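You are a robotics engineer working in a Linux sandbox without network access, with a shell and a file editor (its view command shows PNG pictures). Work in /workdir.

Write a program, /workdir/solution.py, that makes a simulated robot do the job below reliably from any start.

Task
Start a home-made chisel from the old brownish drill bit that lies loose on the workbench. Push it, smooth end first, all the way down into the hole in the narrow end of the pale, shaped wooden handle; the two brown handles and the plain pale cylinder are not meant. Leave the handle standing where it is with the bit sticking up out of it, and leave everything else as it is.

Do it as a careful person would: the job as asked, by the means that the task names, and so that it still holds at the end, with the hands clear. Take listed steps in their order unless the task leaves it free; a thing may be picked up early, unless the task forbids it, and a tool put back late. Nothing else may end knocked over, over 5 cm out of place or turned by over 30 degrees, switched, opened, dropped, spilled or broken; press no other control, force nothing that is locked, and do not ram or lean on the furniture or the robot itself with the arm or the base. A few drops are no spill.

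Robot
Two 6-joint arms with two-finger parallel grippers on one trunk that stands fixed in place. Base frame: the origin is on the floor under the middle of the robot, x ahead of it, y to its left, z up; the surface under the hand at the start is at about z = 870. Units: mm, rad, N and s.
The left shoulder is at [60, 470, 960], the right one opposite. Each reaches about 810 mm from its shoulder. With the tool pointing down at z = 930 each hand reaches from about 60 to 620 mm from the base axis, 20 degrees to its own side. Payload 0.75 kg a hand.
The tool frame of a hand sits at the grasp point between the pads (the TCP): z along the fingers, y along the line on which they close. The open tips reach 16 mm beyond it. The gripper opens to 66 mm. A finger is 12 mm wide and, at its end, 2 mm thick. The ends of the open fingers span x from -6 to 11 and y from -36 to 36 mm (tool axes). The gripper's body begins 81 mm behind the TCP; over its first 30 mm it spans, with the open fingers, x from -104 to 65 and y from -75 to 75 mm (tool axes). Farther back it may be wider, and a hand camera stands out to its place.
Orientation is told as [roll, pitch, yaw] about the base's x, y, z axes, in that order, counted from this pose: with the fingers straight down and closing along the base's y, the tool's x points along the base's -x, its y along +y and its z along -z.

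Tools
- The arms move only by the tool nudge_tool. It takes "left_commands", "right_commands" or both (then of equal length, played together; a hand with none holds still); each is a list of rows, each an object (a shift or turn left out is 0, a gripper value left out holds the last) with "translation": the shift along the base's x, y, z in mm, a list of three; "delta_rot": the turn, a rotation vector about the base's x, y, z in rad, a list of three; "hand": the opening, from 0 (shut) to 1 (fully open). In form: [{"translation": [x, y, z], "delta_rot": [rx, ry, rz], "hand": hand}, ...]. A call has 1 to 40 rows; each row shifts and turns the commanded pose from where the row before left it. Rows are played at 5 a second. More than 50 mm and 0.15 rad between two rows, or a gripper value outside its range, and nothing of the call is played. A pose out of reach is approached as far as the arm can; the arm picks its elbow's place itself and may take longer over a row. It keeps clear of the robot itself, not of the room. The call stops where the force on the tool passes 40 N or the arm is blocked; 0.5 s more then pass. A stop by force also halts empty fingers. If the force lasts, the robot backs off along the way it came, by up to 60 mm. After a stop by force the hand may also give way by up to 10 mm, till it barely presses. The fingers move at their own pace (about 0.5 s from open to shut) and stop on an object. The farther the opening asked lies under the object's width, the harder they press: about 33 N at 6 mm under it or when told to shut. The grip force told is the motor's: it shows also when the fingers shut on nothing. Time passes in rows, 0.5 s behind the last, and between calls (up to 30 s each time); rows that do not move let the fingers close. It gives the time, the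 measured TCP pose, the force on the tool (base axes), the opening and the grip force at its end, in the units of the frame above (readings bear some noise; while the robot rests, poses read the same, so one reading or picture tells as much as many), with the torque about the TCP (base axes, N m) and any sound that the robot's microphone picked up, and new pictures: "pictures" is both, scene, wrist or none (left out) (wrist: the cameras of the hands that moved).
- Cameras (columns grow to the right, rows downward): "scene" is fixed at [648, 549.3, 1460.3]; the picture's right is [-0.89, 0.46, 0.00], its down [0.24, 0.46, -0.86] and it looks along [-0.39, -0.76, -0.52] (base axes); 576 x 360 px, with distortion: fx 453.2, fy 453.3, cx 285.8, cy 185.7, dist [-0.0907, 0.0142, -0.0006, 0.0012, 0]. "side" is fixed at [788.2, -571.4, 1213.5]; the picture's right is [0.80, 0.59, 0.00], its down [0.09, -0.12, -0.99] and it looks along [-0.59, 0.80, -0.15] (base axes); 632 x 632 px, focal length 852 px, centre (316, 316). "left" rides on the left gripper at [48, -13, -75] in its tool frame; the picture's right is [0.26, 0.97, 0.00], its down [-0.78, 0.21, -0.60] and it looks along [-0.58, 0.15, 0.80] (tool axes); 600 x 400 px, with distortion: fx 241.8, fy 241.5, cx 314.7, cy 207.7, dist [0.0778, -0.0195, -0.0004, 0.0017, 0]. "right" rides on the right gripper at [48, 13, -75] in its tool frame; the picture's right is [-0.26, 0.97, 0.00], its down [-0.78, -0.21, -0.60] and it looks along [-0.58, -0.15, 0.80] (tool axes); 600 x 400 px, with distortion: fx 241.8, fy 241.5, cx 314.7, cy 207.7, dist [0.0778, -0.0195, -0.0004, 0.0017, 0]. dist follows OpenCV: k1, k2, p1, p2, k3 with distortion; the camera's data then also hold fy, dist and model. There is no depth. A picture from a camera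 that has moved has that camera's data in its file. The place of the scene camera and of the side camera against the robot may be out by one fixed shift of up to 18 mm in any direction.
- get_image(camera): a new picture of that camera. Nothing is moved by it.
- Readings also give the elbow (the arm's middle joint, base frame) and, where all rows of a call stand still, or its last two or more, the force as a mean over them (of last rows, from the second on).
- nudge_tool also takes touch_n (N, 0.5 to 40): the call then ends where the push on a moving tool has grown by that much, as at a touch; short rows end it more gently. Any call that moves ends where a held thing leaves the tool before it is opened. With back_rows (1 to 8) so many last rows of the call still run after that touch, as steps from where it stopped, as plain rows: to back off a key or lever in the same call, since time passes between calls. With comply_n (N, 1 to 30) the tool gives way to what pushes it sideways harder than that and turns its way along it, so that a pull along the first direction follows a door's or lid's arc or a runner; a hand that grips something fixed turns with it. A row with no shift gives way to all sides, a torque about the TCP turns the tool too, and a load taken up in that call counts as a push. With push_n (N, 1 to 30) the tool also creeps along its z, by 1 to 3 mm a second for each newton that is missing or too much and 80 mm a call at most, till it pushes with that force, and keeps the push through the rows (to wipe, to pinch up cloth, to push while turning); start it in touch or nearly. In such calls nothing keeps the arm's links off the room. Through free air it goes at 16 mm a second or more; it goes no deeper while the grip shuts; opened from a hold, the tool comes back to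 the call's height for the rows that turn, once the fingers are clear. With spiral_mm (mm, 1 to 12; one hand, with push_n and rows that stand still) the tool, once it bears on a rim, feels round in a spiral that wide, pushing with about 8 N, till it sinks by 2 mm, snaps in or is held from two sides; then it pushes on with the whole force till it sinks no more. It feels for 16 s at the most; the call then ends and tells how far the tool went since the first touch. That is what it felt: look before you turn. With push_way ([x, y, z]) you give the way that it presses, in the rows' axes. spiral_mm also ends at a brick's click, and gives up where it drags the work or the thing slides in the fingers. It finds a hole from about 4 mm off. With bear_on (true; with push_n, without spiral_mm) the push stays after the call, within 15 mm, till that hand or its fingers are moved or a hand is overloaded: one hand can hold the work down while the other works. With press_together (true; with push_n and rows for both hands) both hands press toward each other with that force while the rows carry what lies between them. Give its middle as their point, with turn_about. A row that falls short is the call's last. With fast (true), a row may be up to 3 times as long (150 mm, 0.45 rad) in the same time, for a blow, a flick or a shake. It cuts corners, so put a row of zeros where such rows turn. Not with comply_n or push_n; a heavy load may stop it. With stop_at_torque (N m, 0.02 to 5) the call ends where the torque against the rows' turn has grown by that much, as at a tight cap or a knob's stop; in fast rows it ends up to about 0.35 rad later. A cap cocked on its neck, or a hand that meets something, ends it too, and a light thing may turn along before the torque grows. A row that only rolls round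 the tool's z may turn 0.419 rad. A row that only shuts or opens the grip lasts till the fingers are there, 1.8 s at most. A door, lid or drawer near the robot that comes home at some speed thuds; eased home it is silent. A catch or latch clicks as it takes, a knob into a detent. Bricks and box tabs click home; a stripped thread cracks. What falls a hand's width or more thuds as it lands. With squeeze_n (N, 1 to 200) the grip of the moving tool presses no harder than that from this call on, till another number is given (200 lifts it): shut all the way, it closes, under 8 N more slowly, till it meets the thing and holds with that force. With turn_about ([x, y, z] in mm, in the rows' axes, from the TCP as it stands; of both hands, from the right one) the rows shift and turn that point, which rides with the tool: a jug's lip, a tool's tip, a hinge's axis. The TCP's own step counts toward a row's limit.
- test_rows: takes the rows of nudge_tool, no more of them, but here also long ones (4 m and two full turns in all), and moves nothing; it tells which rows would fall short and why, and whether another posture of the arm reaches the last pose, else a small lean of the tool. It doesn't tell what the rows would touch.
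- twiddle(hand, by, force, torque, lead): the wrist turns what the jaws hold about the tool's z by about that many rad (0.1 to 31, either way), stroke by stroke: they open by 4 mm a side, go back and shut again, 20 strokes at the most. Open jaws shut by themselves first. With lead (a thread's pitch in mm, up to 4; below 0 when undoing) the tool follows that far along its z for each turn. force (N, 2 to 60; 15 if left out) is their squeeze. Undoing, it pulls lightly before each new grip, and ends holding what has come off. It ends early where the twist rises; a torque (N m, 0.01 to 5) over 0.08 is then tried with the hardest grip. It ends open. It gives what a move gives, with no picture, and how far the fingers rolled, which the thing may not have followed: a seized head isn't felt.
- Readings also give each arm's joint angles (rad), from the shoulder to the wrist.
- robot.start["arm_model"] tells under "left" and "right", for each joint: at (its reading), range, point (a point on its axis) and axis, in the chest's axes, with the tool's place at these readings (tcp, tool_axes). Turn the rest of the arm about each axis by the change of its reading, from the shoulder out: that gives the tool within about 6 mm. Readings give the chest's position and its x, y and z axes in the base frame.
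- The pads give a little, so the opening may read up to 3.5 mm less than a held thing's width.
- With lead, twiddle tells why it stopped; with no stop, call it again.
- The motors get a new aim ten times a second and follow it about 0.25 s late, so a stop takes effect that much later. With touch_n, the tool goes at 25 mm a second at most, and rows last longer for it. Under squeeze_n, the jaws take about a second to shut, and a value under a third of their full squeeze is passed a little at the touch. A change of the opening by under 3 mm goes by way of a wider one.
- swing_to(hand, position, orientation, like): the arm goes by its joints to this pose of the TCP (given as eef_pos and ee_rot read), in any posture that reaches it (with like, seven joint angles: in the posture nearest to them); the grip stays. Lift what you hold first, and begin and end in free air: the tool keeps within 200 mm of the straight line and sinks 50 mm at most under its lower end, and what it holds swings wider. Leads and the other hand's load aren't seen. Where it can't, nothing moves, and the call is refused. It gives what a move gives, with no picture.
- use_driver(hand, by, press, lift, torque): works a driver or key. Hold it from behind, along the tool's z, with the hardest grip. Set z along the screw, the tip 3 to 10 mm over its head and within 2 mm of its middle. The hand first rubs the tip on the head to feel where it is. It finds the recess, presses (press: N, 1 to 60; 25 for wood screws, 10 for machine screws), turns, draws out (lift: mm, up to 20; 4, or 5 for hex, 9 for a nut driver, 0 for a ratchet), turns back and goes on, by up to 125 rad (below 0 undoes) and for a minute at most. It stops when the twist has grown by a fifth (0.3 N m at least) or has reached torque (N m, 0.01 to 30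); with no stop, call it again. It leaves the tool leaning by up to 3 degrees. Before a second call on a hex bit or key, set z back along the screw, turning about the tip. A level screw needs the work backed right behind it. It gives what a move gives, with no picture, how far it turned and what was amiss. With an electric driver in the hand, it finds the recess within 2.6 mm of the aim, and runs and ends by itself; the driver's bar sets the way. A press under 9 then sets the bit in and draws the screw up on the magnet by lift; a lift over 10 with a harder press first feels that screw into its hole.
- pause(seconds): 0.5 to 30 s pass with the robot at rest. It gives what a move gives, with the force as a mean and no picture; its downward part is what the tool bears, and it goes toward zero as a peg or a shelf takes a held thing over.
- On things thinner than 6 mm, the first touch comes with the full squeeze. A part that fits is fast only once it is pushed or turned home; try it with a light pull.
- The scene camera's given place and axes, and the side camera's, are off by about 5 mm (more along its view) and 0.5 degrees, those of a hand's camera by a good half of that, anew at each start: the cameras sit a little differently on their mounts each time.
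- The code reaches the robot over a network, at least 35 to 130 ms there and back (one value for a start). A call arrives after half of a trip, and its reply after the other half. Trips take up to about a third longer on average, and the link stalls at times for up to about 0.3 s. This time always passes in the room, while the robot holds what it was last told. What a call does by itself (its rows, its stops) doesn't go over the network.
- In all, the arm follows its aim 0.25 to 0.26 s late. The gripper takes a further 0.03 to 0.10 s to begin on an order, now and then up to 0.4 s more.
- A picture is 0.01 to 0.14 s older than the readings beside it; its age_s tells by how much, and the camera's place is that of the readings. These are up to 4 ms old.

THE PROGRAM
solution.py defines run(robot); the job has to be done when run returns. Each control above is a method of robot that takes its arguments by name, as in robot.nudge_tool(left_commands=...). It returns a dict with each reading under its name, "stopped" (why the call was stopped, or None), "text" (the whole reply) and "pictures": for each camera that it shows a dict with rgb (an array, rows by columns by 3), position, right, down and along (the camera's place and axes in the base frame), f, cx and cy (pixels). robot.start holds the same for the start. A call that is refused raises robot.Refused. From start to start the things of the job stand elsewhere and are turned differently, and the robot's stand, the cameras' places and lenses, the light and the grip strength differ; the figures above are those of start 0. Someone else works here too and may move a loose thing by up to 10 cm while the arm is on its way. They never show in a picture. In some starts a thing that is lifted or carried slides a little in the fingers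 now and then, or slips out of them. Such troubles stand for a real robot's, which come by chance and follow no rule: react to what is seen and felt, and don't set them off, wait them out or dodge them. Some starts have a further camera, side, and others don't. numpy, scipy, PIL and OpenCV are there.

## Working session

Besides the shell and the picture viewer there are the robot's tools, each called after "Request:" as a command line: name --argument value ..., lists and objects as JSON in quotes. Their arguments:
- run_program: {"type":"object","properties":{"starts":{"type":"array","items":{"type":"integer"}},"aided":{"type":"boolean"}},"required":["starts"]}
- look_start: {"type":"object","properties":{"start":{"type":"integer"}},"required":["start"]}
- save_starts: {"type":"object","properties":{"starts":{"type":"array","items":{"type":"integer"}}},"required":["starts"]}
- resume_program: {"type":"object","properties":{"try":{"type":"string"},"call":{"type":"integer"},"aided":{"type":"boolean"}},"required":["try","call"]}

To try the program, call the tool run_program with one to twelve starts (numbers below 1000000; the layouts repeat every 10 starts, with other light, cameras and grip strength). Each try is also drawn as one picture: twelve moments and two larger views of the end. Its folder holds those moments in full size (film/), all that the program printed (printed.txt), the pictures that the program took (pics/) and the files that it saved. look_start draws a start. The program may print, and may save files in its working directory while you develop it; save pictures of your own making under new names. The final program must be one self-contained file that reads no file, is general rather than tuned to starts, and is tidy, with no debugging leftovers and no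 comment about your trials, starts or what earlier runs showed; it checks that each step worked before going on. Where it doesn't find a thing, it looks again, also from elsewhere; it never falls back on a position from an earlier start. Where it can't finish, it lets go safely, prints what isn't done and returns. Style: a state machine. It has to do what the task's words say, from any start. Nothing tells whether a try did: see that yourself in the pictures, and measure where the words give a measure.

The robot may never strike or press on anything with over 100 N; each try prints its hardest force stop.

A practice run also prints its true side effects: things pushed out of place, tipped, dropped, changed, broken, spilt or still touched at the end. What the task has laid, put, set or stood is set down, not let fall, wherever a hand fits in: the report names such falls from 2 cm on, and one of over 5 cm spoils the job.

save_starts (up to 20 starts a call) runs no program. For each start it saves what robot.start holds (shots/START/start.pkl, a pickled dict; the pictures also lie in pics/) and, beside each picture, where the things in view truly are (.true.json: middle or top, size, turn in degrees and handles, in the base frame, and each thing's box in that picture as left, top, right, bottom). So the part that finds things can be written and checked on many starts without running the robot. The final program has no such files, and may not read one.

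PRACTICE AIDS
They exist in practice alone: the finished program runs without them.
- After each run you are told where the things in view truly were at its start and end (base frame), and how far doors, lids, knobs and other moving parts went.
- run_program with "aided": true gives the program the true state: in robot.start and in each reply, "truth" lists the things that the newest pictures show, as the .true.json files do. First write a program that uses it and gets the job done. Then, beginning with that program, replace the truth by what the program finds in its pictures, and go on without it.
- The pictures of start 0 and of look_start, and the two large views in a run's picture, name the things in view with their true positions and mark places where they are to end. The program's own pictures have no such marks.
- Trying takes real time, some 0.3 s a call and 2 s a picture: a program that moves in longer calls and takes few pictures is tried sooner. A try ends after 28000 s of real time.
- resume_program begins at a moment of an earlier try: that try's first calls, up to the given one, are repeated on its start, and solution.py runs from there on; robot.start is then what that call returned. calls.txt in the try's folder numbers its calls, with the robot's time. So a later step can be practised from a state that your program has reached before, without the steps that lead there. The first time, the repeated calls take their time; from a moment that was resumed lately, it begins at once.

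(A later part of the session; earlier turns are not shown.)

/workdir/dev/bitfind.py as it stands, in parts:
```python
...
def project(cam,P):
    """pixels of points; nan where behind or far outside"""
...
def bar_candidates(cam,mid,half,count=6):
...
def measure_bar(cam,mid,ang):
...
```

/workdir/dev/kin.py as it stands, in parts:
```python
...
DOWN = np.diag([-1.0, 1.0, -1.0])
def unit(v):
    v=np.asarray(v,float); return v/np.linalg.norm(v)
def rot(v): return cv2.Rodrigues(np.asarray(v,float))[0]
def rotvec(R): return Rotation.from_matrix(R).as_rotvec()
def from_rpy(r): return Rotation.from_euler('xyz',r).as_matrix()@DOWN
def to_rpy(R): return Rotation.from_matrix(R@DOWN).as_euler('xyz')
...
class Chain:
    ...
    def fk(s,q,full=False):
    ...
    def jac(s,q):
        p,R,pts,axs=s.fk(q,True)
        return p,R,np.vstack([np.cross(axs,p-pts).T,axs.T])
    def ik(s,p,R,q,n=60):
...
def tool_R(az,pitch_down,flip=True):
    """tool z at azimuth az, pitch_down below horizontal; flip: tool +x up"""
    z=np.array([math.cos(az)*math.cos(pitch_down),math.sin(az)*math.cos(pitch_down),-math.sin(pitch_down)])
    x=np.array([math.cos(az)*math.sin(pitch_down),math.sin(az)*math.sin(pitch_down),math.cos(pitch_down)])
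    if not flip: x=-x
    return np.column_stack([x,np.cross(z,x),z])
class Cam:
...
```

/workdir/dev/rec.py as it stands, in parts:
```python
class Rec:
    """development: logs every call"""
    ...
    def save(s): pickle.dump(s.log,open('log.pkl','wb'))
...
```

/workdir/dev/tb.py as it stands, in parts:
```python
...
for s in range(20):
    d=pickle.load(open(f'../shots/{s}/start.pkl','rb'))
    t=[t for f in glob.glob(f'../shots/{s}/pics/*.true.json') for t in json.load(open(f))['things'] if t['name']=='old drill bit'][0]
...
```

View /workdir/view/a.png

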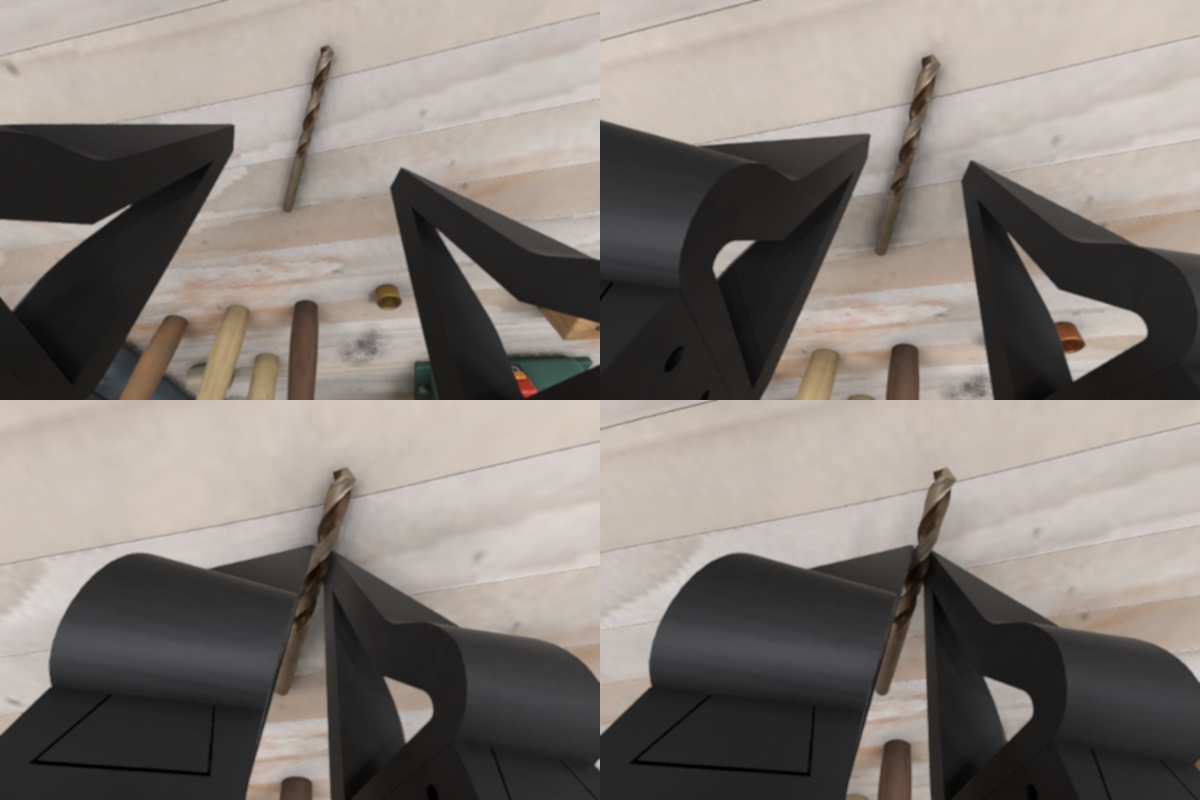

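```bash
cd /workdir; cat > dev/arm.py <<'E'
def pose_gap(p0,R0,p1,R1):
    return np.linalg.norm(p1-p0),np.linalg.norm(rotvec(R1@R0.T))
def place(c,p,q):
    """first three joints such that the TCP is at p, wrist as in q"""
    q=np.array(q,float)
    for _ in range(30):
        pc,_,Jm=c.jac(q); e=p-pc
        if np.linalg.norm(e)<0.05: break
        A=Jm[:3,:3]; dq=np.linalg.solve(A.T@A+25*np.eye(3),A.T@e)
        q[:3]+=dq*min(1,0.3/np.abs(dq).max()); q[2]=max(q[2],0.55)
    return q
class Arm:
    LO=np.array([-1.,5,-3,-3,-4,-3])/1000
    HI=np.array([3.,42,14,3,5,3])/1000
    def __init__(s,robot,side):
        s.robot=robot; s.side=side; s.c=Chain(robot.start,side); s.read(robot.start); s.aim=s.q.copy()
        s.lo,s.hi=s.LO.copy(),s.HI.copy()
    def read(s,r):
        k=s.side; s.r=r
        s.p=np.array(r[k+'_eef_pos']); s.R=from_rpy(r[k+'_ee_rot'])
        s.q=s.c.ik(s.p,s.R,np.array(r[k+'_joint angles'])[J])[0]
        s.F=np.array(r[k+'_contact_force']); s.open=r[k+'_opening']
    def play(s,aims,hand=None,**k):
        rows=[]; p0,R0=s.c.fk(s.aim); a0=s.aim
        for a in aims:
            n=1+int(max(np.array(pose_gap(p0,R0,*s.c.fk(a)))/[45,0.135]))
            for i in range(1,n+1):
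                p,R=s.c.fk(a0+(a-a0)*i/n)
                row={'translation':(p-p0).tolist(),'delta_rot':rotvec(R@R0.T).tolist()}
                if hand is not None: row['hand']=hand
                rows.append(row); p0,R0=p,R
            a0=a
        for i in range(0,len(rows),40):
            r=s.robot.nudge_tool(**{s.side+'_commands':rows[i:i+40]},**k); s.read(r)
            if r['stopped'] or any('out of reach' in x for x in r):
                print('STOP',r['stopped'],[r[x] for x in r if 'reach' in x]); s.aim=s.q.copy(); return False
        s.aim=np.array(a0); return True
    def travel(s,q,hand=None):
        p1,_=s.c.fk(q)
        n=1+int(max(np.linalg.norm(p1-s.p)/25,np.abs(q-s.q).max()/0.1))
        mid=(s.lo+s.hi)/2
        path=[place(s.c,s.p+(p1-s.p)*i/n,s.q+(q-s.q)*i/n) for i in range(1,n+1)]
        ok=s.play([a-mid for a in path]+[q-mid],hand)
        if VERBOSE: print(f'  {s.side} travel t={s.r["time"]} to',p1.round(1),'err',(s.p-p1).round(1),(1000*(s.q-q)).round(),'F',s.F)
        return ok
    def move(s,p,R,step=15,hand=None,relax=True):
        """straight line, friction fed forward"""
        d,a=pose_gap(s.p,s.R,p,R); n=1+int(max(d/step,a/(step*0.006)))
        w=rotvec(R@s.R.T); path=[s.q]
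        for i in range(1,n+1):
            q,e=s.c.ik(s.p+(p-s.p)*i/n,rot(w*i/n)@s.R,path[-1])
            if e>1: print('IK short',e)
            path.append(q)
        mid=(s.lo+s.hi)/2; half=(s.hi-s.lo)/2
        aims=[]; way=np.zeros(6)
        for q0,q1 in zip(path,path[1:]):
            way=np.clip((q1-q0)*n/0.0015,-1,1)
            aims.append(q1-mid+way*half)
        first=path[0]-mid+0.8*half*np.clip((path[1]-path[0])*n/0.0015,-1,1)
        edge=aims[-1]; before=s.q
        aims=[first]+aims+[edge]*2+([path[-1]-mid] if relax else [])
        if not s.play(aims,hand): return False
        lag=s.q-edge; moved=s.q-before
        for j in range(6):
            if abs(way[j])<1: continue
            slipped=moved[j]*way[j]>0.002
            side,other=(s.lo,s.hi) if way[j]>0 else (s.hi,s.lo)
            change=lag[j]-side[j]
            if not slipped and change*way[j]>0: continue
            side[j]+=0.7*change
            least=0.3*(s.HI[j]-s.LO[j])
            if s.hi[j]-s.lo[j]<least: other[j]=side[j]+way[j]*least
        s.err=s.p-p; s.aerr=rotvec(s.R@R.T)
        if VERBOSE: print(f'  {s.side} t={s.r["time"]} err',s.err.round(1),(1000*s.aerr).round(0),'want',(1000*(path[-1]-before)).round(),'qerr',(1000*(s.q-path[-1])).round(),'lo',(1000*s.lo).round(),'hi',(1000*s.hi).round())
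        return True
    def settle(s,p,R,tol=1.0,tries=4,**k):
        for _ in range(tries):
            if not s.move(p,R,**k): return False
            if np.linalg.norm(s.err)<tol and np.linalg.norm(s.aerr)<0.012*tol: break
        return True
    def grip(s,hand,rows=3,**k): return s.play([s.aim]*rows,hand,**k)
    def look(s):
        r=s.robot.get_image(camera=s.side); return Cam(r['pictures'][s.side])
VERBOSE=True
E
cat > dev/e4.py <<'E'
def run(robot):
    robot=Rec(robot)
    try: body(robot)
    finally: robot.save()
def truth(r,n): return [t for t in r['truth'] if t['name']==n][0]
def grasp_R(ang,theta=90):
    d=np.array([math.cos(ang),math.sin(ang),0]); t=math.radians(theta)
    z=d*math.cos(t)+np.array([0,0,-1])*math.sin(t); x=-d*math.sin(t)+np.array([0,0,-1])*math.cos(t)
    return np.column_stack([x,np.cross(z,x),z])
def body(robot):
    L=Arm(robot,'left'); Rr=Arm(robot,'right')
    Rr.travel(Rr.c.ik(np.array([330,-330,1150]),DOWN,Rr.q)[0])
    t=truth(robot.start,'old drill bit'); mid=np.array(t['centre'][:2]); ang=math.radians(t['yaw'])
    def gp(z): return np.r_[mid-20*np.array([math.cos(ang),math.sin(ang)]),z]
    L.travel(L.c.ik(gp(1000),grasp_R(ang),L.q)[0])
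    for z in (915,None):
        cam=L.look()
        m=measure_bar(cam,*bar_candidates(cam,mid,120)[0][:2])
        mid,ang=m['mid'],m['ang']
        if z: L.settle(gp(z),grasp_R(ang),tol=2.5,hand=0.6)
    L.settle(gp(900),grasp_R(ang),tol=1.5,hand=0.38)
    L.move(gp(897),grasp_R(ang),relax=False)
    aim0=L.aim.copy(); q0=L.q.copy(); z0=L.p[2]
    for z in np.arange(894,870,-3):
        q=L.c.ik(L.c.fk(q0)[0]+[0,0,z-z0],L.c.fk(q0)[1],q0)[0]
        L.play([aim0+q-q0]); print('down',z,L.p,L.F)
        if L.p[2]-z>3.5: break
    a=L.q-(L.lo+L.hi)/2; a[1]=L.q[1]-0.2*L.lo[1]-0.8*L.hi[1]
    L.play([a,a]); print('eased',L.p,L.F)
    L.grip(0,rows=5); print('closed',L.open,L.p,L.F,L.r['left_finger_force'])
    L.move(L.p+[0,0,60],L.R); print('lifted',L.open); L.look()
    L.move(np.array([340,110,1030.]),L.R,step=30)
    R=tool_R(np.radians(-25),0)
    q=L.c.ik(np.array([420,0,1130.]),R,np.radians([50,30,70,-110,25,-70]))[0]
    L.travel(q); print('swung',L.open); L.look()
    R2=tool_R(np.radians(55),0)
    q=Rr.c.ik(np.array([400,-200,1100.]),R2,np.radians([36,19,96,133,34,42]))[0]
    Rr.travel(q); Rr.look()
    L.settle(np.array([555,-50,1115.])-12*R[:,2],R,tol=0.3,tries=8); L.look()
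    Rr.settle(np.array([555,-50,1060.])-75*R2[:,2],R2,tol=0.5,tries=3); Rr.look()
    r=robot.get_image(camera='side'); print(truth(r,'old drill bit'))
    print('STATE',L.aim.tolist(),L.lo.tolist(),L.hi.tolist(),Rr.aim.tolist())
E
cat dev/kin.py dev/rec.py dev/bitfind.py dev/arm.py dev/e4.py > solution.py
```

```text
(no output)
```

Request:
run_program --starts '[0]' --aided true

```text
start 0: the program ran to its end; ended at 70 s after 41 calls; force stops 0; side effects: bit held is still touched; picture: runs/006_start0/film.png
truly, at the start (base frame, mm): old drill bit middle [371.0, 70.0, 874.0], turned -27.0 degrees; ash chisel handle bore top [555.0, -50.0, 970.0], turned -90.0 degrees; cherry chisel handle middle [560.0, -130.0, 940.0], turned -90.0 degrees; walnut chisel handle middle [560.0, 30.0, 940.0], turned -90.0 degrees; ash chisel handle middle [555.0, -50.0, 940.0], turned -90.0 degrees; brass ferrule middle [545.0, 120.0, 877.0], turned -90.0 degrees; copper ferrule middle [540.0, 170.0, 877.0], turned -90.0 degrees; right eye shield middle [670.0, 115.0, 1099.0], turned to -0.0 degrees (shut 0.0, open 70.0); boring jig thumbscrew middle [581.0, -310.0, 1004.0], turned to 0.0 degrees (shut 0.0, open 900.0); thick drill bit middle [565.0, 288.0, 939.0], turned 124.0 degrees; medium drill bit middle [565.0, 330.0, 936.0], turned 93.0 degrees; boring jig shoe middle [637.0, -310.0, 1004.0], slid to 0.0 (shut 0.0, open 5.0)
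truly, at the end (base frame, mm): old drill bit middle [565.0, -42.0, 1094.0], turned -47.0 degrees; ash chisel handle bore top [555.0, -50.0, 970.0], turned -90.0 degrees; cherry chisel handle middle [560.0, -130.0, 940.0], turned -90.0 degrees; ash chisel handle middle [555.0, -50.0, 940.0], turned -90.0 degrees; right eye shield middle [670.0, 115.0, 1099.0], turned to -0.0 degrees (shut 0.0, open 70.0); walnut chisel handle middle [560.0, 30.0, 940.0], turned -90.0 degrees; spare handle blank middle [670.0, -50.0, 940.0], turned -90.0 degrees; boring jig thumbscrew middle [581.0, -310.0, 1004.0], turned to 0.0 degrees (shut 0.0, open 900.0); boring jig shoe middle [637.0, -310.0, 1004.0], slid to 0.0 (shut 0.0, open 5.0); foam wax pad middle [680.0, -135.0, 883.0]; lid middle [810.0, -145.0, 1080.0], turned -90.0 degrees; brass ferrule middle [545.0, 120.0, 877.0], turned -90.0 degrees; water bottle middle [810.0, -145.0, 976.0], turned -90.0 degrees; copper ferrule middle [540.0, 170.0, 877.0], turned -90.0 degrees; drill press chuck middle [660.0, -310.0, 1293.0], turned to 0.0 degrees (shut 0.0, open 360.0); grinding wheels middle [760.0, 250.0, 1020.0], turned to 0.0 degrees (shut 0.0, open 360.0)
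truly, parts that move: right eye shield turns from 0 (shut) to 70 (open) degrees: -0 at the start, -0 to -0 on the way, -0 at the end; boring jig thumbscrew turns from 0 (shut) to 900 (open) degrees: 0 at the start, 0 to 0 on the way, 0 at the end; boring jig shoe slides from 0 (shut) to 5 (open) mm: 0 at the start, 0 to 0 on the way, 0 at the end; drill press chuck turns from 0 (shut) to 360 (open) degrees: 0 at the start, 0 to 0 on the way, 0 at the end; drill press quill slides from 0 (shut) to 86 (open) mm: -0 at the start, -0 to -0 on the way, -0 at the end; grinder switch turns from -15 (shut) to 15 (open) degrees: -15 at the start, -15 to -15 on the way, -15 at the end; grinding wheels turns from 0 (shut) to 360 (open) degrees: 0 at the start, 0 to 0 on the way, 0 at the end
-24.  58.] qerr [  8.  17. -13.  27.  11. -24.] lo [ -9. -17.   3.  42. -12. -59.] hi [  9.  33.  17.  62.  17. -41.]
  left t=54.6 err [ 0.5 -2.3 -4.4] [4. 3. 7.] want [ -8. -17.  13. -27. -11.  24.] qerr [  4.  14. -13.  12.   9. -12.] lo [ -9. -17.  -7.  42. -12. -68.] hi [ 12.  43.  17.  71.  24. -41.]
  left t=56.2 err [ 0.7 -0.9  0.5] [-4.  2. -2.] want [ -4. -14.  13. -12.  -9.  12.] qerr [-1.  3. -8.  7. -4. -3.] lo [ -9. -17. -12.  42. -12. -70.] hi [ 12.  45.  17.  75.  21. -41.]
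  left t=57.9 err [-3.   0.5  2. ] [0. 0. 8.] want [ 1. -3.  8. -7.  4.  3.] qerr [  7.  -7.   6.  11.  14. -10.] lo [ -9. -17.  -8.  42.  -3. -77.] hi [ 12.  40.  17.  83.  21. -41.]
  left t=59.5 err [-0.3 -0.8 -3.6] [7. 6. 1.] want [ -7.   7.  -6. -11. -14.  10.] qerr [  2.   4.   0.  10.   1. -10.] lo [ -9. -14.  -8.  42.  -3. -84.] hi [ 13.  40.  18.  90.  21. -41.]
  left t=61.3 err [ 0.1 -0.8  1.2] [-0.  0.  1.] want [ -2.  -4.  -0. -10.  -1.  10.] qerr [  1.   2.  -8.  11.   0. -12.] lo [ -9. -14.  -8.  42.  -3. -93.] hi [ 13.  42.  18.  98.  21. -41.]
  left t=62.9 err [-0.2 -0.7  2.8] [-2. -3. -2.] want [ -1.  -2.   8. -11.  -0.  12.] qerr [ 0. -0. -6.  3. -2. -5.] lo [ -9. -14. -13.  42.  -3. -96.] hi [ 13.  42.  18.  99.  21. -41.]
  right t=66.8 err [-0.8 -2.9  7.3] [-14.   8. -19.] want [  79.  546. -461.  124.   17. -108.] qerr [  4. -29.   4.  -1. -45.  10.] lo [  2. -15.  -3.  -3. -29.  -3.] hi [  3.  42.  17.   3. -27.   3.]
  right t=68.4 err [-1.4 -0.3  3.2] [ 3.  8. -4.] want [ -4.  29.  -4.   1.  45. -10.] qerr [  3. -11.   3.   0. -12.  12.] lo [  2. -23.  -3.  -3. -38.  -3.] hi [  5.  42.  19.   3. -27.  11.]
  right t=70.0 err [-0.9  0.3 -0.3] [-4.  5. -2.] want [ -3.  11.  -3.  -0.  12. -12.] qerr [  3.  -4.   2.   0. -10.   2.] lo [  2. -26.  -3.  -3. -44.  -3.] hi [  7.  42.  20.   3. -27.  13.]
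{'name': 'old drill bit', 'centre': [565.0, -42.0, 1094.0], 'size': [114.0, 8.0, 8.0], 'yaw': -47.0, 'tilt': 92, 'foot_top_z': [1037.0, 1152.0]}
STATE [0.9553320430984125, 0.6414708276780399, 1.0677844966550976, -1.9076312550189818, 0.5329725795728524, -1.195776562753981] [-0.008971597427594373, -0.014142870154207048, -0.01251217882848438, 0.04150912857189438, -0.0025817522460155826, -0.09633563291065249] [0.013448023487645323, 0.041678616270827695, 0.017550787694735, 0.09949584944341017, 0.021317076943277943, -0.040561332208657125] [0.5210615648717665, 0.2807922362101415, 1.8773437451062622, 2.4560266489860836, 0.7617191605987738, 0.5430004353340534]
```

```bash
cd /workdir; cut -c1-220 runs/006_start0/printed.txt | sed -n '7,25p'; python3 -c "
import pickle,numpy as np,cv2,glob
f=sorted(glob.glob('runs/006_start0/pics/*.png'))
print(f[4:])
im=[cv2.imread(x) for x in f[-5:-1]]
cv2.imwrite('view/a.png',np.vstack([np.hstack(im[:2]),np.hstack(im[2:4])]))
"
```

```text
  left t=15.7 err [-1.1  0.8 -3.8] [ 4.  2. -1.] want [ -0.   8. -19.  -1.   8.  -1.] qerr [ 1.  3.  8. -1. -6.  1.] lo [ -9. -29.  24.  -3. -18. -15.] hi [-4. 42. 41. 21. -5.  3.]
  left t=17.4 err [-1.  -1.1 14.8] [-26. -14.  -1.] want [-1. -3. -8.  1.  6. -1.] qerr [  1. -34.   6.   5.  -1.  -1.] lo [ -9. -29.  24.  -3. -19. -15.] hi [-4. 18. 46. 21. -5.  3.]
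  left t=19.0 err [-1.  -0.7  0.4] [-1.  3. -1.] want [-1. 34. -6. -5.  1.  1.] qerr [ 1.  0. -2.  3.  2. -0.] lo [ -9. -29.  24.  -3. -19. -15.] hi [-4. 18. 44. 23. -5.  3.]
  left t=20.5 err [ 0.5  1.1 -0.6] [ 6. -9. -4.] want [ -1.   3.   6.  -3. -11.   0.] qerr [  2.  -2.   5. -11.  -4.   2.] lo [ -9. -30.  27.  -3. -19. -15.] hi [-4. 18. 44. 15. -7.  3.]
down 894 [354.8  78.3 893.9] [ 2.8 -4.6  6.5]
down 891 [355.1  78.7 890.4] [ 2.4 -4.1  6.6]
down 888 [355.3  78.3 887.7] [ 3.3 -4.3  6.3]
down 885 [354.9  78.4 885.7] [ 3.2 -5.4  9.7]
down 882 [355.   78.4 885.6] [-1.8  0.9 11.8]
eased [353.9  78.  886.1] [-4.7  6.3 -8. ]
closed 6.5 [353.8  77.3 887.2] [ 4.6 -4.3  0.8] 32.8
  left t=30.2 err [-0.3 -2.4  2.2] [-9. -1. -5.] want [  -0.  -54. -115.    0.  169.   -0.] qerr [ 2. -0. -7.  4. -1. -4.] lo [ -9. -30.  27.  -3. -19. -15.] hi [-4. 18. 40. 15. -7.  3.]
lifted 5.7
  left t=32.4 err [ 1.1 -1.5  3.7] [-6.  1. -2.] want [ -22. -159.  -18.    0.  177.  -22.] qerr [ -2.   4. -19.   5.  10.  -4.] lo [ -9. -30.  22.  -3. -12. -15.] hi [-5. 21. 27. 15. -7.  0.]
  left travel t=42.0 to [ 420.    0. 1130.] err [-1.4 -7.1 -1.7] [ 17.  25. -42.  57.  20. -48.] F [  3.1 -12.7   0. ]
swung 5.7
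  right travel t=47.9 to [ 400. -200. 1100.] err [-3.5 -4.7 19.2] [  4. -58.  -8.  -9. -49.  15.] F [ 1.3 -1.9  5.6]
  left t=51.3 err [ -1.7  -2.9 -11.8] [19. 24. 20.] want [-196.  341. -511.   57. -245. -150.] qerr [ 12.  19. -14.  64.  24. -58.] lo [ -9. -17.  12.  42. -12. -42.] hi [  4.  21.  17.  43.   9. -41.]
  left t=53.0 err [-1.2 -4.  -7.8] [ 8. 11.  7.] want [-12. -19.  14. -64. -24.  58.] qerr [  8.  17. -13.  27.  11. -24.] lo [ -9. -17.   3.  42. -12. -59.] hi [  9.  33.  17.  62.  17. -41.]
['runs/006_start0/pics/004_left.png', 'runs/006_start0/pics/009_left.png', 'runs/006_start0/pics/026_left.png', 'runs/006_start0/pics/031_left.png', 'runs/006_start0/pics/034_right.png', 'runs/006_start0/pics/045_left.png', 'runs/006_start0/pics/050_right.png', 'runs/006_start0/pics/051_side.png']
```

View /workdir/view/a.png

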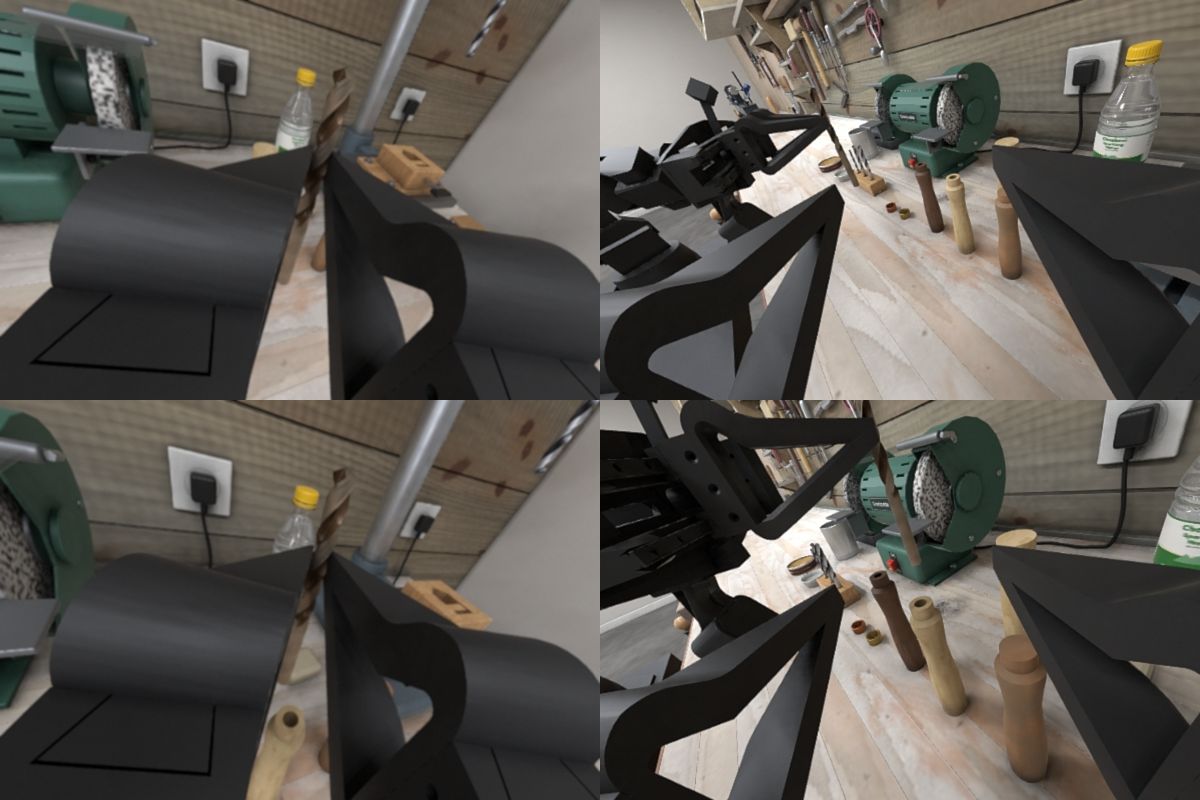

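```bash
cd /workdir; cat >> dev/arm.py <<'E'
def sync(a,q=None):
    q=a.q-(a.lo+a.hi)/2 if q is None else q
    p,R=a.c.fk(q)
    import warnings
    with warnings.catch_warnings():
        warnings.simplefilter('ignore'); e=to_rpy(R).tolist()
    r=a.robot.swing_to(hand=a.side,position=p.tolist(),orientation=e,like=np.insert(q,2,0).tolist())
    a.read(r); a.aim=np.array(q)
E
cat > dev/e5.py <<'E'
def run(robot):
    robot=Rec(robot)
    try: body(robot)
    finally: robot.save()
def body(robot):
    print(list(robot.start))
    if 'arm_model' not in robot.start: robot.start['arm_model']=AM
    L=Arm(robot,'left')
    sync(L); a0=L.aim.copy()
    def show(t):
        _,_,Jm=L.c.jac(L.q); Jm[:3]/=1000
        tau=Jm.T@np.r_[L.F,L.r['left_ft_torque']]
        print(t,'cmd',(1000*(L.aim-a0)).round().astype(int),'lag',(1000*(np.array(L.r['left_joint angles'])[J]-L.aim)).round().astype(int),'p',L.p,'tau',tau.round(1))
    show('sync')
    for i in range(5): L.play([L.aim]); show('same')
    p,R=L.c.fk(a0)
    for i in range(1,6): L.play([L.c.ik(p+[0,0,0.02*i],R,a0)[0]]); show('tiny')
    for i in list(range(1,12))+list(range(10,-12,-1)): L.play([L.c.ik(p+[0,0,2*i],R,a0)[0]]); show('z')
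    for i in range(3): L.play([L.aim]*5); show('hold')
E
python3 -c "
import pickle
print('AM=',pickle.load(open('shots/0/start.pkl','rb'))['arm_model'])" > dev/am0.py
cat dev/kin.py dev/rec.py dev/bitfind.py dev/arm.py dev/am0.py dev/e5.py > solution.py; tail -2 runs/006_start0/calls.txt
```

```text
40 70.2 s get_image
41 70.3 s get_image
```

Request:
resume_program --try "006_start0" --call 41 --aided true

```text
start 0: the program ran to its end; ended at 112 s after 47 calls; force stops 0; side effects: bit held is still touched; bit held does not stay where it was left; picture: runs/007_start0/film.png
truly, at the start (base frame, mm): old drill bit middle [371.0, 70.0, 874.0], turned -27.0 degrees; ash chisel handle bore top [555.0, -50.0, 970.0], turned -90.0 degrees; cherry chisel handle middle [560.0, -130.0, 940.0], turned -90.0 degrees; walnut chisel handle middle [560.0, 30.0, 940.0], turned -90.0 degrees; ash chisel handle middle [555.0, -50.0, 940.0], turned -90.0 degrees; brass ferrule middle [545.0, 120.0, 877.0], turned -90.0 degrees; copper ferrule middle [540.0, 170.0, 877.0], turned -90.0 degrees; right eye shield middle [670.0, 115.0, 1099.0], turned to -0.0 degrees (shut 0.0, open 70.0); boring jig thumbscrew middle [581.0, -310.0, 1004.0], turned to 0.0 degrees (shut 0.0, open 900.0); thick drill bit middle [565.0, 288.0, 939.0], turned 124.0 degrees; medium drill bit middle [565.0, 330.0, 936.0], turned 93.0 degrees; boring jig shoe middle [637.0, -310.0, 1004.0], slid to 0.0 (shut 0.0, open 5.0)
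truly, at the end (base frame, mm): old drill bit middle [564.0, -41.0, 1084.0], turned -56.0 degrees; ash chisel handle bore top [555.0, -50.0, 970.0], turned -90.0 degrees; cherry chisel handle middle [560.0, -130.0, 940.0], turned -90.0 degrees; ash chisel handle middle [555.0, -50.0, 940.0], turned -90.0 degrees; walnut chisel handle middle [560.0, 30.0, 940.0], turned -90.0 degrees; right eye shield middle [670.0, 115.0, 1099.0], turned to -0.0 degrees (shut 0.0, open 70.0); spare handle blank middle [670.0, -50.0, 940.0], turned -90.0 degrees; boring jig thumbscrew middle [581.0, -310.0, 1004.0], turned to 0.0 degrees (shut 0.0, open 900.0); boring jig shoe middle [637.0, -310.0, 1004.0], slid to 0.0 (shut 0.0, open 5.0); foam wax pad middle [680.0, -135.0, 883.0]; brass ferrule middle [545.0, 120.0, 877.0], turned -90.0 degrees; lid middle [810.0, -145.0, 1080.0], turned -90.0 degrees; copper ferrule middle [540.0, 170.0, 877.0], turned -90.0 degrees; water bottle middle [810.0, -145.0, 976.0], turned -90.0 degrees; drill press chuck middle [660.0, -310.0, 1293.0], turned to 0.0 degrees (shut 0.0, open 360.0); thick drill bit middle [565.0, 288.0, 939.0], turned 124.0 degrees
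truly, parts that move: right eye shield turns from 0 (shut) to 70 (open) degrees: -0 at the start, -0 to -0 on the way, -0 at the end; boring jig thumbscrew turns from 0 (shut) to 900 (open) degrees: 0 at the start, 0 to 0 on the way, 0 at the end; boring jig shoe slides from 0 (shut) to 5 (open) mm: 0 at the start, 0 to 0 on the way, 0 at the end; drill press chuck turns from 0 (shut) to 360 (open) degrees: 0 at the start, 0 to 0 on the way, 0 at the end; drill press quill slides from 0 (shut) to 86 (open) mm: -0 at the start, -0 to -0 on the way, -0 at the end; grinder switch turns from -15 (shut) to 15 (open) degrees: -15 at the start, -15 to -15 on the way, -15 at the end; grinding wheels turns from 0 (shut) to 360 (open) degrees: 0 at the start, 0 to 0 on the way, 0 at the end; drill press feed lever turns from 0 (shut) to 130 (open) degrees: -0 at the start, -0 to -0 on the way, -0 at the end
9] lag [  0  28  -7  13   0 -13] p [ 543.9  -47.  1130.8] tau [ 0.8  0.2 -1.3 -0.2 -0.9  0.1]
z cmd [  0  -5 -25  49  -7 -57] lag [  0  27 -10  13  -1 -11] p [ 543.7  -47.2 1130.7] tau [ 1.3  0.  -1.8 -0.3 -1.4  0.1]
z cmd [  0  -4 -20  39  -6 -46] lag [  0  28 -10  13  -3  -9] p [ 543.5  -47.1 1129.6] tau [ 1.  -0.3 -2.  -0.4 -1.3  0.1]
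z cmd [  0  -3 -15  29  -5 -34] lag [  0  28 -10  14  -2 -11] p [ 543.3  -47.  1127.8] tau [ 1.1 -0.2 -1.8 -0.3 -1.3  0.1]
z cmd [  0  -2 -10  19  -3 -23] lag [ 0 27 -3  6 -3 -3] p [ 543.1  -47.  1123.8] tau [ 1.2 -0.1 -1.7 -0.3 -1.3  0.1]
z cmd [  0  -1  -5  10  -2 -11] lag [  0  26  -7  11  -4 -10] p [ 543.  -47. 1124.] tau [ 1.  -0.6 -1.8 -0.3 -1.1  0.1]
z cmd [0 0 0 0 0 0] lag [ 0 25 -2  9 -2 -5] p [ 542.6  -46.5 1120.7] tau [ 1.   0.3 -1.7 -0.3 -1.3  0.1]
z cmd [  0   1   5 -10   2  11] lag [ 0 24 -5  9 -3 -5] p [ 542.5  -46.6 1120.5] tau [ 1.6 -0.9 -2.3 -0.5 -1.3  0.1]
z cmd [  0   2  10 -19   3  22] lag [ 0 22 -5  8 -3 -6] p [ 542.6  -46.3 1119.6] tau [ 1.  -1.6 -2.7 -0.5 -1.1  0.1]
z cmd [  0   3  14 -28   5  33] lag [ 0 21 -7  9 -2 -5] p [ 542.6  -45.9 1118.5] tau [ 0.5 -1.1 -2.2 -0.4 -0.9  0. ]
z cmd [  0   5  19 -37   7  44] lag [ 0 20 -7 13 -4 -9] p [ 542.5  -46.  1118. ] tau [-0.  -1.8 -1.8 -0.3 -0.4  0.1]
z cmd [  0   6  24 -47   9  54] lag [  0  19 -10  13  -3 -12] p [ 542.5  -46.  1117.9] tau [ 0.6 -1.5 -2.  -0.4 -0.7  0.1]
z cmd [  0   7  28 -55  10  65] lag [  0  18  -9  13  -3 -11] p [ 542.5  -45.9 1116.2] tau [ 0.7 -2.1 -2.4 -0.5 -0.7  0.1]
z cmd [  0   8  32 -64  12  75] lag [ 0 16 -7 10 -4 -7] p [ 542.2  -45.3 1114.1] tau [ 0.4 -2.5 -2.6 -0.5 -0.5  0. ]
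z cmd [  0  10  37 -73  14  85] lag [  0  15  -6  12  -4 -10] p [ 542.1  -45.2 1112.2] tau [ 0.4 -1.6 -2.3 -0.4 -0.7  0.1]
z cmd [  0  11  41 -82  16  96] lag [  0  13 -10  11  -4 -10] p [ 542.   -45.3 1112.7] tau [ 0.8 -2.8 -2.6 -0.5 -0.5  0.1]
z cmd [  0  13  45 -90  18 106] lag [ 0 13 -6 12 -3 -8] p [ 541.9  -44.9 1109.8] tau [ 0.5 -2.4 -2.5 -0.5 -0.6  0.1]
z cmd [  0  14  49 -99  20 116] lag [  0  12 -10  13  -3 -10] p [ 541.9  -44.9 1109.8] tau [-0.4 -3.2 -2.5 -0.4 -0.   0.1]
hold cmd [  0  14  49 -99  20 116] lag [  0  12  -8  13  -3 -10] p [ 542.   -44.7 1108.8] tau [-0.3 -3.2 -2.2 -0.4  0.1  0.1]
hold cmd [  0  14  49 -99  20 116] lag [  0  14  -7  13  -3 -10] p [ 542.   -44.7 1108.1] tau [ 0.1 -3.  -1.8 -0.3  0.1  0.1]
hold cmd [  0  14  49 -99  20 116] lag [  0  14  -7  13  -3 -10] p [ 542.   -44.7 1107.5] tau [-0.1 -3.2 -1.8 -0.3  0.2  0.1]
```

```bash
cd /workdir; cut -c1-150 runs/007_start0/printed.txt | sed -n '1,24p'
```

```text
['stopped', 'text', 'time', 'left_eef_pos', 'left_ee_rot', 'left_contact_force', 'left_ft_torque', 'left_opening', 'left_finger_force', 'left_joint an
sync cmd [0 0 0 0 0 0] lag [ 2 25  3  2  1 -3] p [ 542.8  -46.  1118.7] tau [ 0.2  0.1  0.2 -0.   0.1 -0.1]
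same cmd [0 0 0 0 0 0] lag [ 2 25  3  2  1 -3] p [ 542.8  -46.  1118.6] tau [ 0.1  0.1  0.1 -0.1  0.1 -0.1]
same cmd [0 0 0 0 0 0] lag [ 2 25  3  2  1 -3] p [ 542.8  -46.  1118.6] tau [-0.5  0.7  0.5  0.   0.2 -0.1]
same cmd [0 0 0 0 0 0] lag [ 0 25  3  2  1 -3] p [ 542.9  -46.  1118.5] tau [-0.4  0.1  0.1 -0.1  0.2 -0.1]
same cmd [0 0 0 0 0 0] lag [ 0 25  3  2  1 -3] p [ 542.9  -46.  1118.5] tau [-0.2  0.2  0.1 -0.   0.1 -0.1]
same cmd [0 0 0 0 0 0] lag [ 0 25  3  2  1 -3] p [ 542.9  -46.  1118.4] tau [ 0.3 -0.1  0.  -0.1  0.1 -0. ]
tiny cmd [0 0 0 0 0 0] lag [ 0 25  3  3  1 -3] p [ 542.9  -46.  1118.4] tau [ 0.4 -0.  -0.  -0.1  0.  -0. ]
tiny cmd [0 0 0 0 0 0] lag [ 0 25  3  3  1 -3] p [ 542.9  -46.  1118.4] tau [-0.3  0.3  0.3  0.   0.2 -0. ]
tiny cmd [0 0 0 0 0 0] lag [ 0 25  3  3  1 -3] p [ 542.9  -46.  1118.3] tau [-0.1  0.3  0.2  0.   0.1 -0. ]
tiny cmd [0 0 0 0 0 0] lag [ 0 25  3  3  1 -2] p [ 542.9  -46.  1118.3] tau [ 0.3  0.8  0.5  0.1 -0.1 -0. ]
tiny cmd [ 0  0  0  0  0 -1] lag [ 0 25  3  3  1 -2] p [ 542.9  -46.  1118.3] tau [-0.4 -0.   0.  -0.1  0.2 -0.1]
z cmd [  0  -1  -5  10  -2 -11] lag [ 0 26  7 -1  3  1] p [ 543.1  -45.7 1117.8] tau [-0.   0.1  1.   0.1  0.6 -0.1]
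z cmd [  0  -2 -10  19  -3 -23] lag [ 0 27 11 -1  4  1] p [ 543.2  -45.8 1117.1] tau [-1.2 -0.1  1.9  0.4  1.4 -0. ]
z cmd [  0  -3 -15  29  -5 -34] lag [ 0 28 16 -5  5  5] p [ 543.2  -45.9 1116.8] tau [-0.9  0.9  2.9  0.6  1.4 -0.1]
z cmd [  0  -4 -20  39  -6 -46] lag [ 0 28 14  0  4 -1] p [ 543.5  -45.7 1118.8] tau [-1.6  0.8  2.9  0.6  1.6 -0. ]
z cmd [  0  -5 -25  49  -7 -57] lag [ 0 29 18 -4  6  3] p [ 543.6  -45.6 1118.7] tau [-1.3  1.7  2.8  0.6  1.2  0. ]
z cmd [  0  -5 -31  59  -9 -69] lag [ 0 30 17 -2  5  1] p [ 543.6  -45.9 1120. ] tau [-1.2  2.1  3.2  0.7  1.2 -0. ]
z cmd [  0  -6 -36  70 -10 -81] lag [ 0 31 18 -3  4  3] p [ 543.7  -46.2 1121.7] tau [-0.6  1.6  2.8  0.6  1.1 -0. ]
z cmd [  0  -7 -42  80 -11 -93] lag [ 0 32 14 -2  4  1] p [ 543.9  -46.4 1124.6] tau [-1.   1.5  2.8  0.6  1.3 -0.1]
z cmd [   0   -7  -47   91  -12 -105] lag [ 0 32 15 -4  6  2] p [ 544.   -46.5 1126.6] tau [-0.7  1.2  2.8  0.5  1.3 -0.1]
z cmd [   0   -8  -53  101  -14 -117] lag [ 0 33 21 -8  7  7] p [ 544.   -46.4 1126.5] tau [-0.4  1.8  2.6  0.5  0.9 -0.1]
z cmd [   0   -9  -59  112  -15 -130] lag [ 0 33 21 -8  6  8] p [ 544.2  -46.5 1126.9] tau [-1.4  2.2  3.2  0.6  1.3 -0.1]
z cmd [   0   -8  -53  101  -14 -117] lag [ 0 33 16  3  5 -2] p [ 544.1  -46.5 1128. ] tau [-0.3  1.4  1.7  0.5  0.6  0.1]
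```

```bash
cd /workdir/dev; cat > a5.py <<'E'
from kin import *
L=pickle.load(open('../runs/007_start0/log.pkl','rb'))
T=[]
for n,k,r,t in L[1:]:
    p=np.array(r['left_eef_pos']);R=from_rpy(r['left_ee_rot'])
    tip=p+R@[-80,0,12]
    T.append(np.r_[tip@R0h if 0 else tip@rot([0,0,np.radians(-25)]),1000*R[2,2],1000*R[2,1]])
T=np.array(T); T-=T[0]
for i,row in enumerate(T.T): print(['rad','tan','z','pitch','roll'][i],' '.join(f'{x:.1f}' if i<3 else f'{x:.0f}' for x in row[9:]))
E
python3 a5.py
```

```text
rad 0.1 0.1 -0.1 -0.3 -0.5 -0.4 -0.5 -0.6 -0.3 0.0 0.2 0.0 0.0 0.0 0.7 0.9 0.9 1.3 1.4 1.3 1.1 0.8 0.8 0.2 0.3 0.4 0.3 0.3 0.5 0.6 0.0 -0.2 0.2 -0.2 -0.2 -0.2 -0.3 -0.3
tan -0.0 -0.0 0.5 0.8 0.8 1.1 1.4 1.3 0.9 0.9 0.8 0.9 1.0 0.9 0.3 -0.2 -0.6 -0.7 -1.3 -1.2 -1.3 -1.3 -1.4 -1.2 -1.3 -1.1 -0.8 -1.0 -1.1 -1.1 -0.7 -0.5 -0.9 -0.5 -0.5 -0.2 -0.1 -0.1
z -0.4 -0.4 -0.9 -1.7 -2.0 -0.0 -0.2 1.1 2.8 5.7 7.7 7.6 8.0 9.1 10.3 11.2 11.4 12.1 12.0 10.9 9.1 5.1 5.3 2.0 1.8 1.0 -0.1 -0.6 -0.7 -2.3 -4.4 -6.4 -5.8 -8.7 -8.7 -9.7 -10.4 -11.0
pitch -0 -0 -3 -7 -10 -11 -13 -16 -15 -15 -14 -16 -18 -17 -10 -7 -5 -2 2 2 3 1 3 2 4 6 7 8 10 11 11 10 15 13 14 13 12 12
roll 0 0 -2 -6 -7 -7 -8 -11 -9 -9 -9 -10 -11 -9 -5 -2 1 3 7 6 7 6 6 8 7 8 10 10 11 12 12 11 14 13 14 13 12 12
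```

```bash
cd /workdir/dev; cat > a6.py <<'E'
from kin import *
exec(open('bitfind.py').read())
import glob
out=[]
for s in range(20):
    d=pickle.load(open(f'../shots/{s}/start.pkl','rb'))
    th={t['name']:t for t in json.load(open(f'../shots/{s}/pics/000_side.true.json'))['things']}
    t=th.get('ash chisel handle')
    if not t or 'box' not in t: continue
    cam=Cam(d['pictures']['side']); c=np.array(t['centre']); b=t['box']
    if b[3]>=630: continue
    v=c-cam.c; dist=np.linalg.norm(v); el=np.degrees(np.arcsin(-v[2]/dist))
    if dist>900: continue
    n=unit(np.cross(v,[0,0,1]))
    off=np.array([(b[0]+b[2])/2,(b[1]+b[3])/2])-project(cam,c)
    u=np.arange(-25,25,0.2); z=np.arange(85,-85,-0.2)
    P=c+u[None,:,None]*n+z[:,None,None]*np.array([0,0,1])
    uv=(project(cam,P)+off).astype(np.float32)
    im=cv2.remap(cam.rgb,uv[...,0],uv[...,1],cv2.INTER_CUBIC)[...,::-1].copy()
    cv2.putText(im,f'{s} el{el:.0f}',(2,14),0,0.5,(0,0,255))
    for zz in range(0,141,10): cv2.line(im,(0,int((85-(zz-70))*5)),(8,int((85-(zz-70))*5)),(0,0,255))
    out.append((el,im))
out.sort(key=lambda x:x[0]); print([round(o[0]) for o in out])
cv2.imwrite('../view/a.png',np.hstack([o[1] for o in out[:5]]))
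E
python3 a6.py
```

```text
[17, 22, 24, 24, 28, 29, 31, 32, 35, 36, 38]
```

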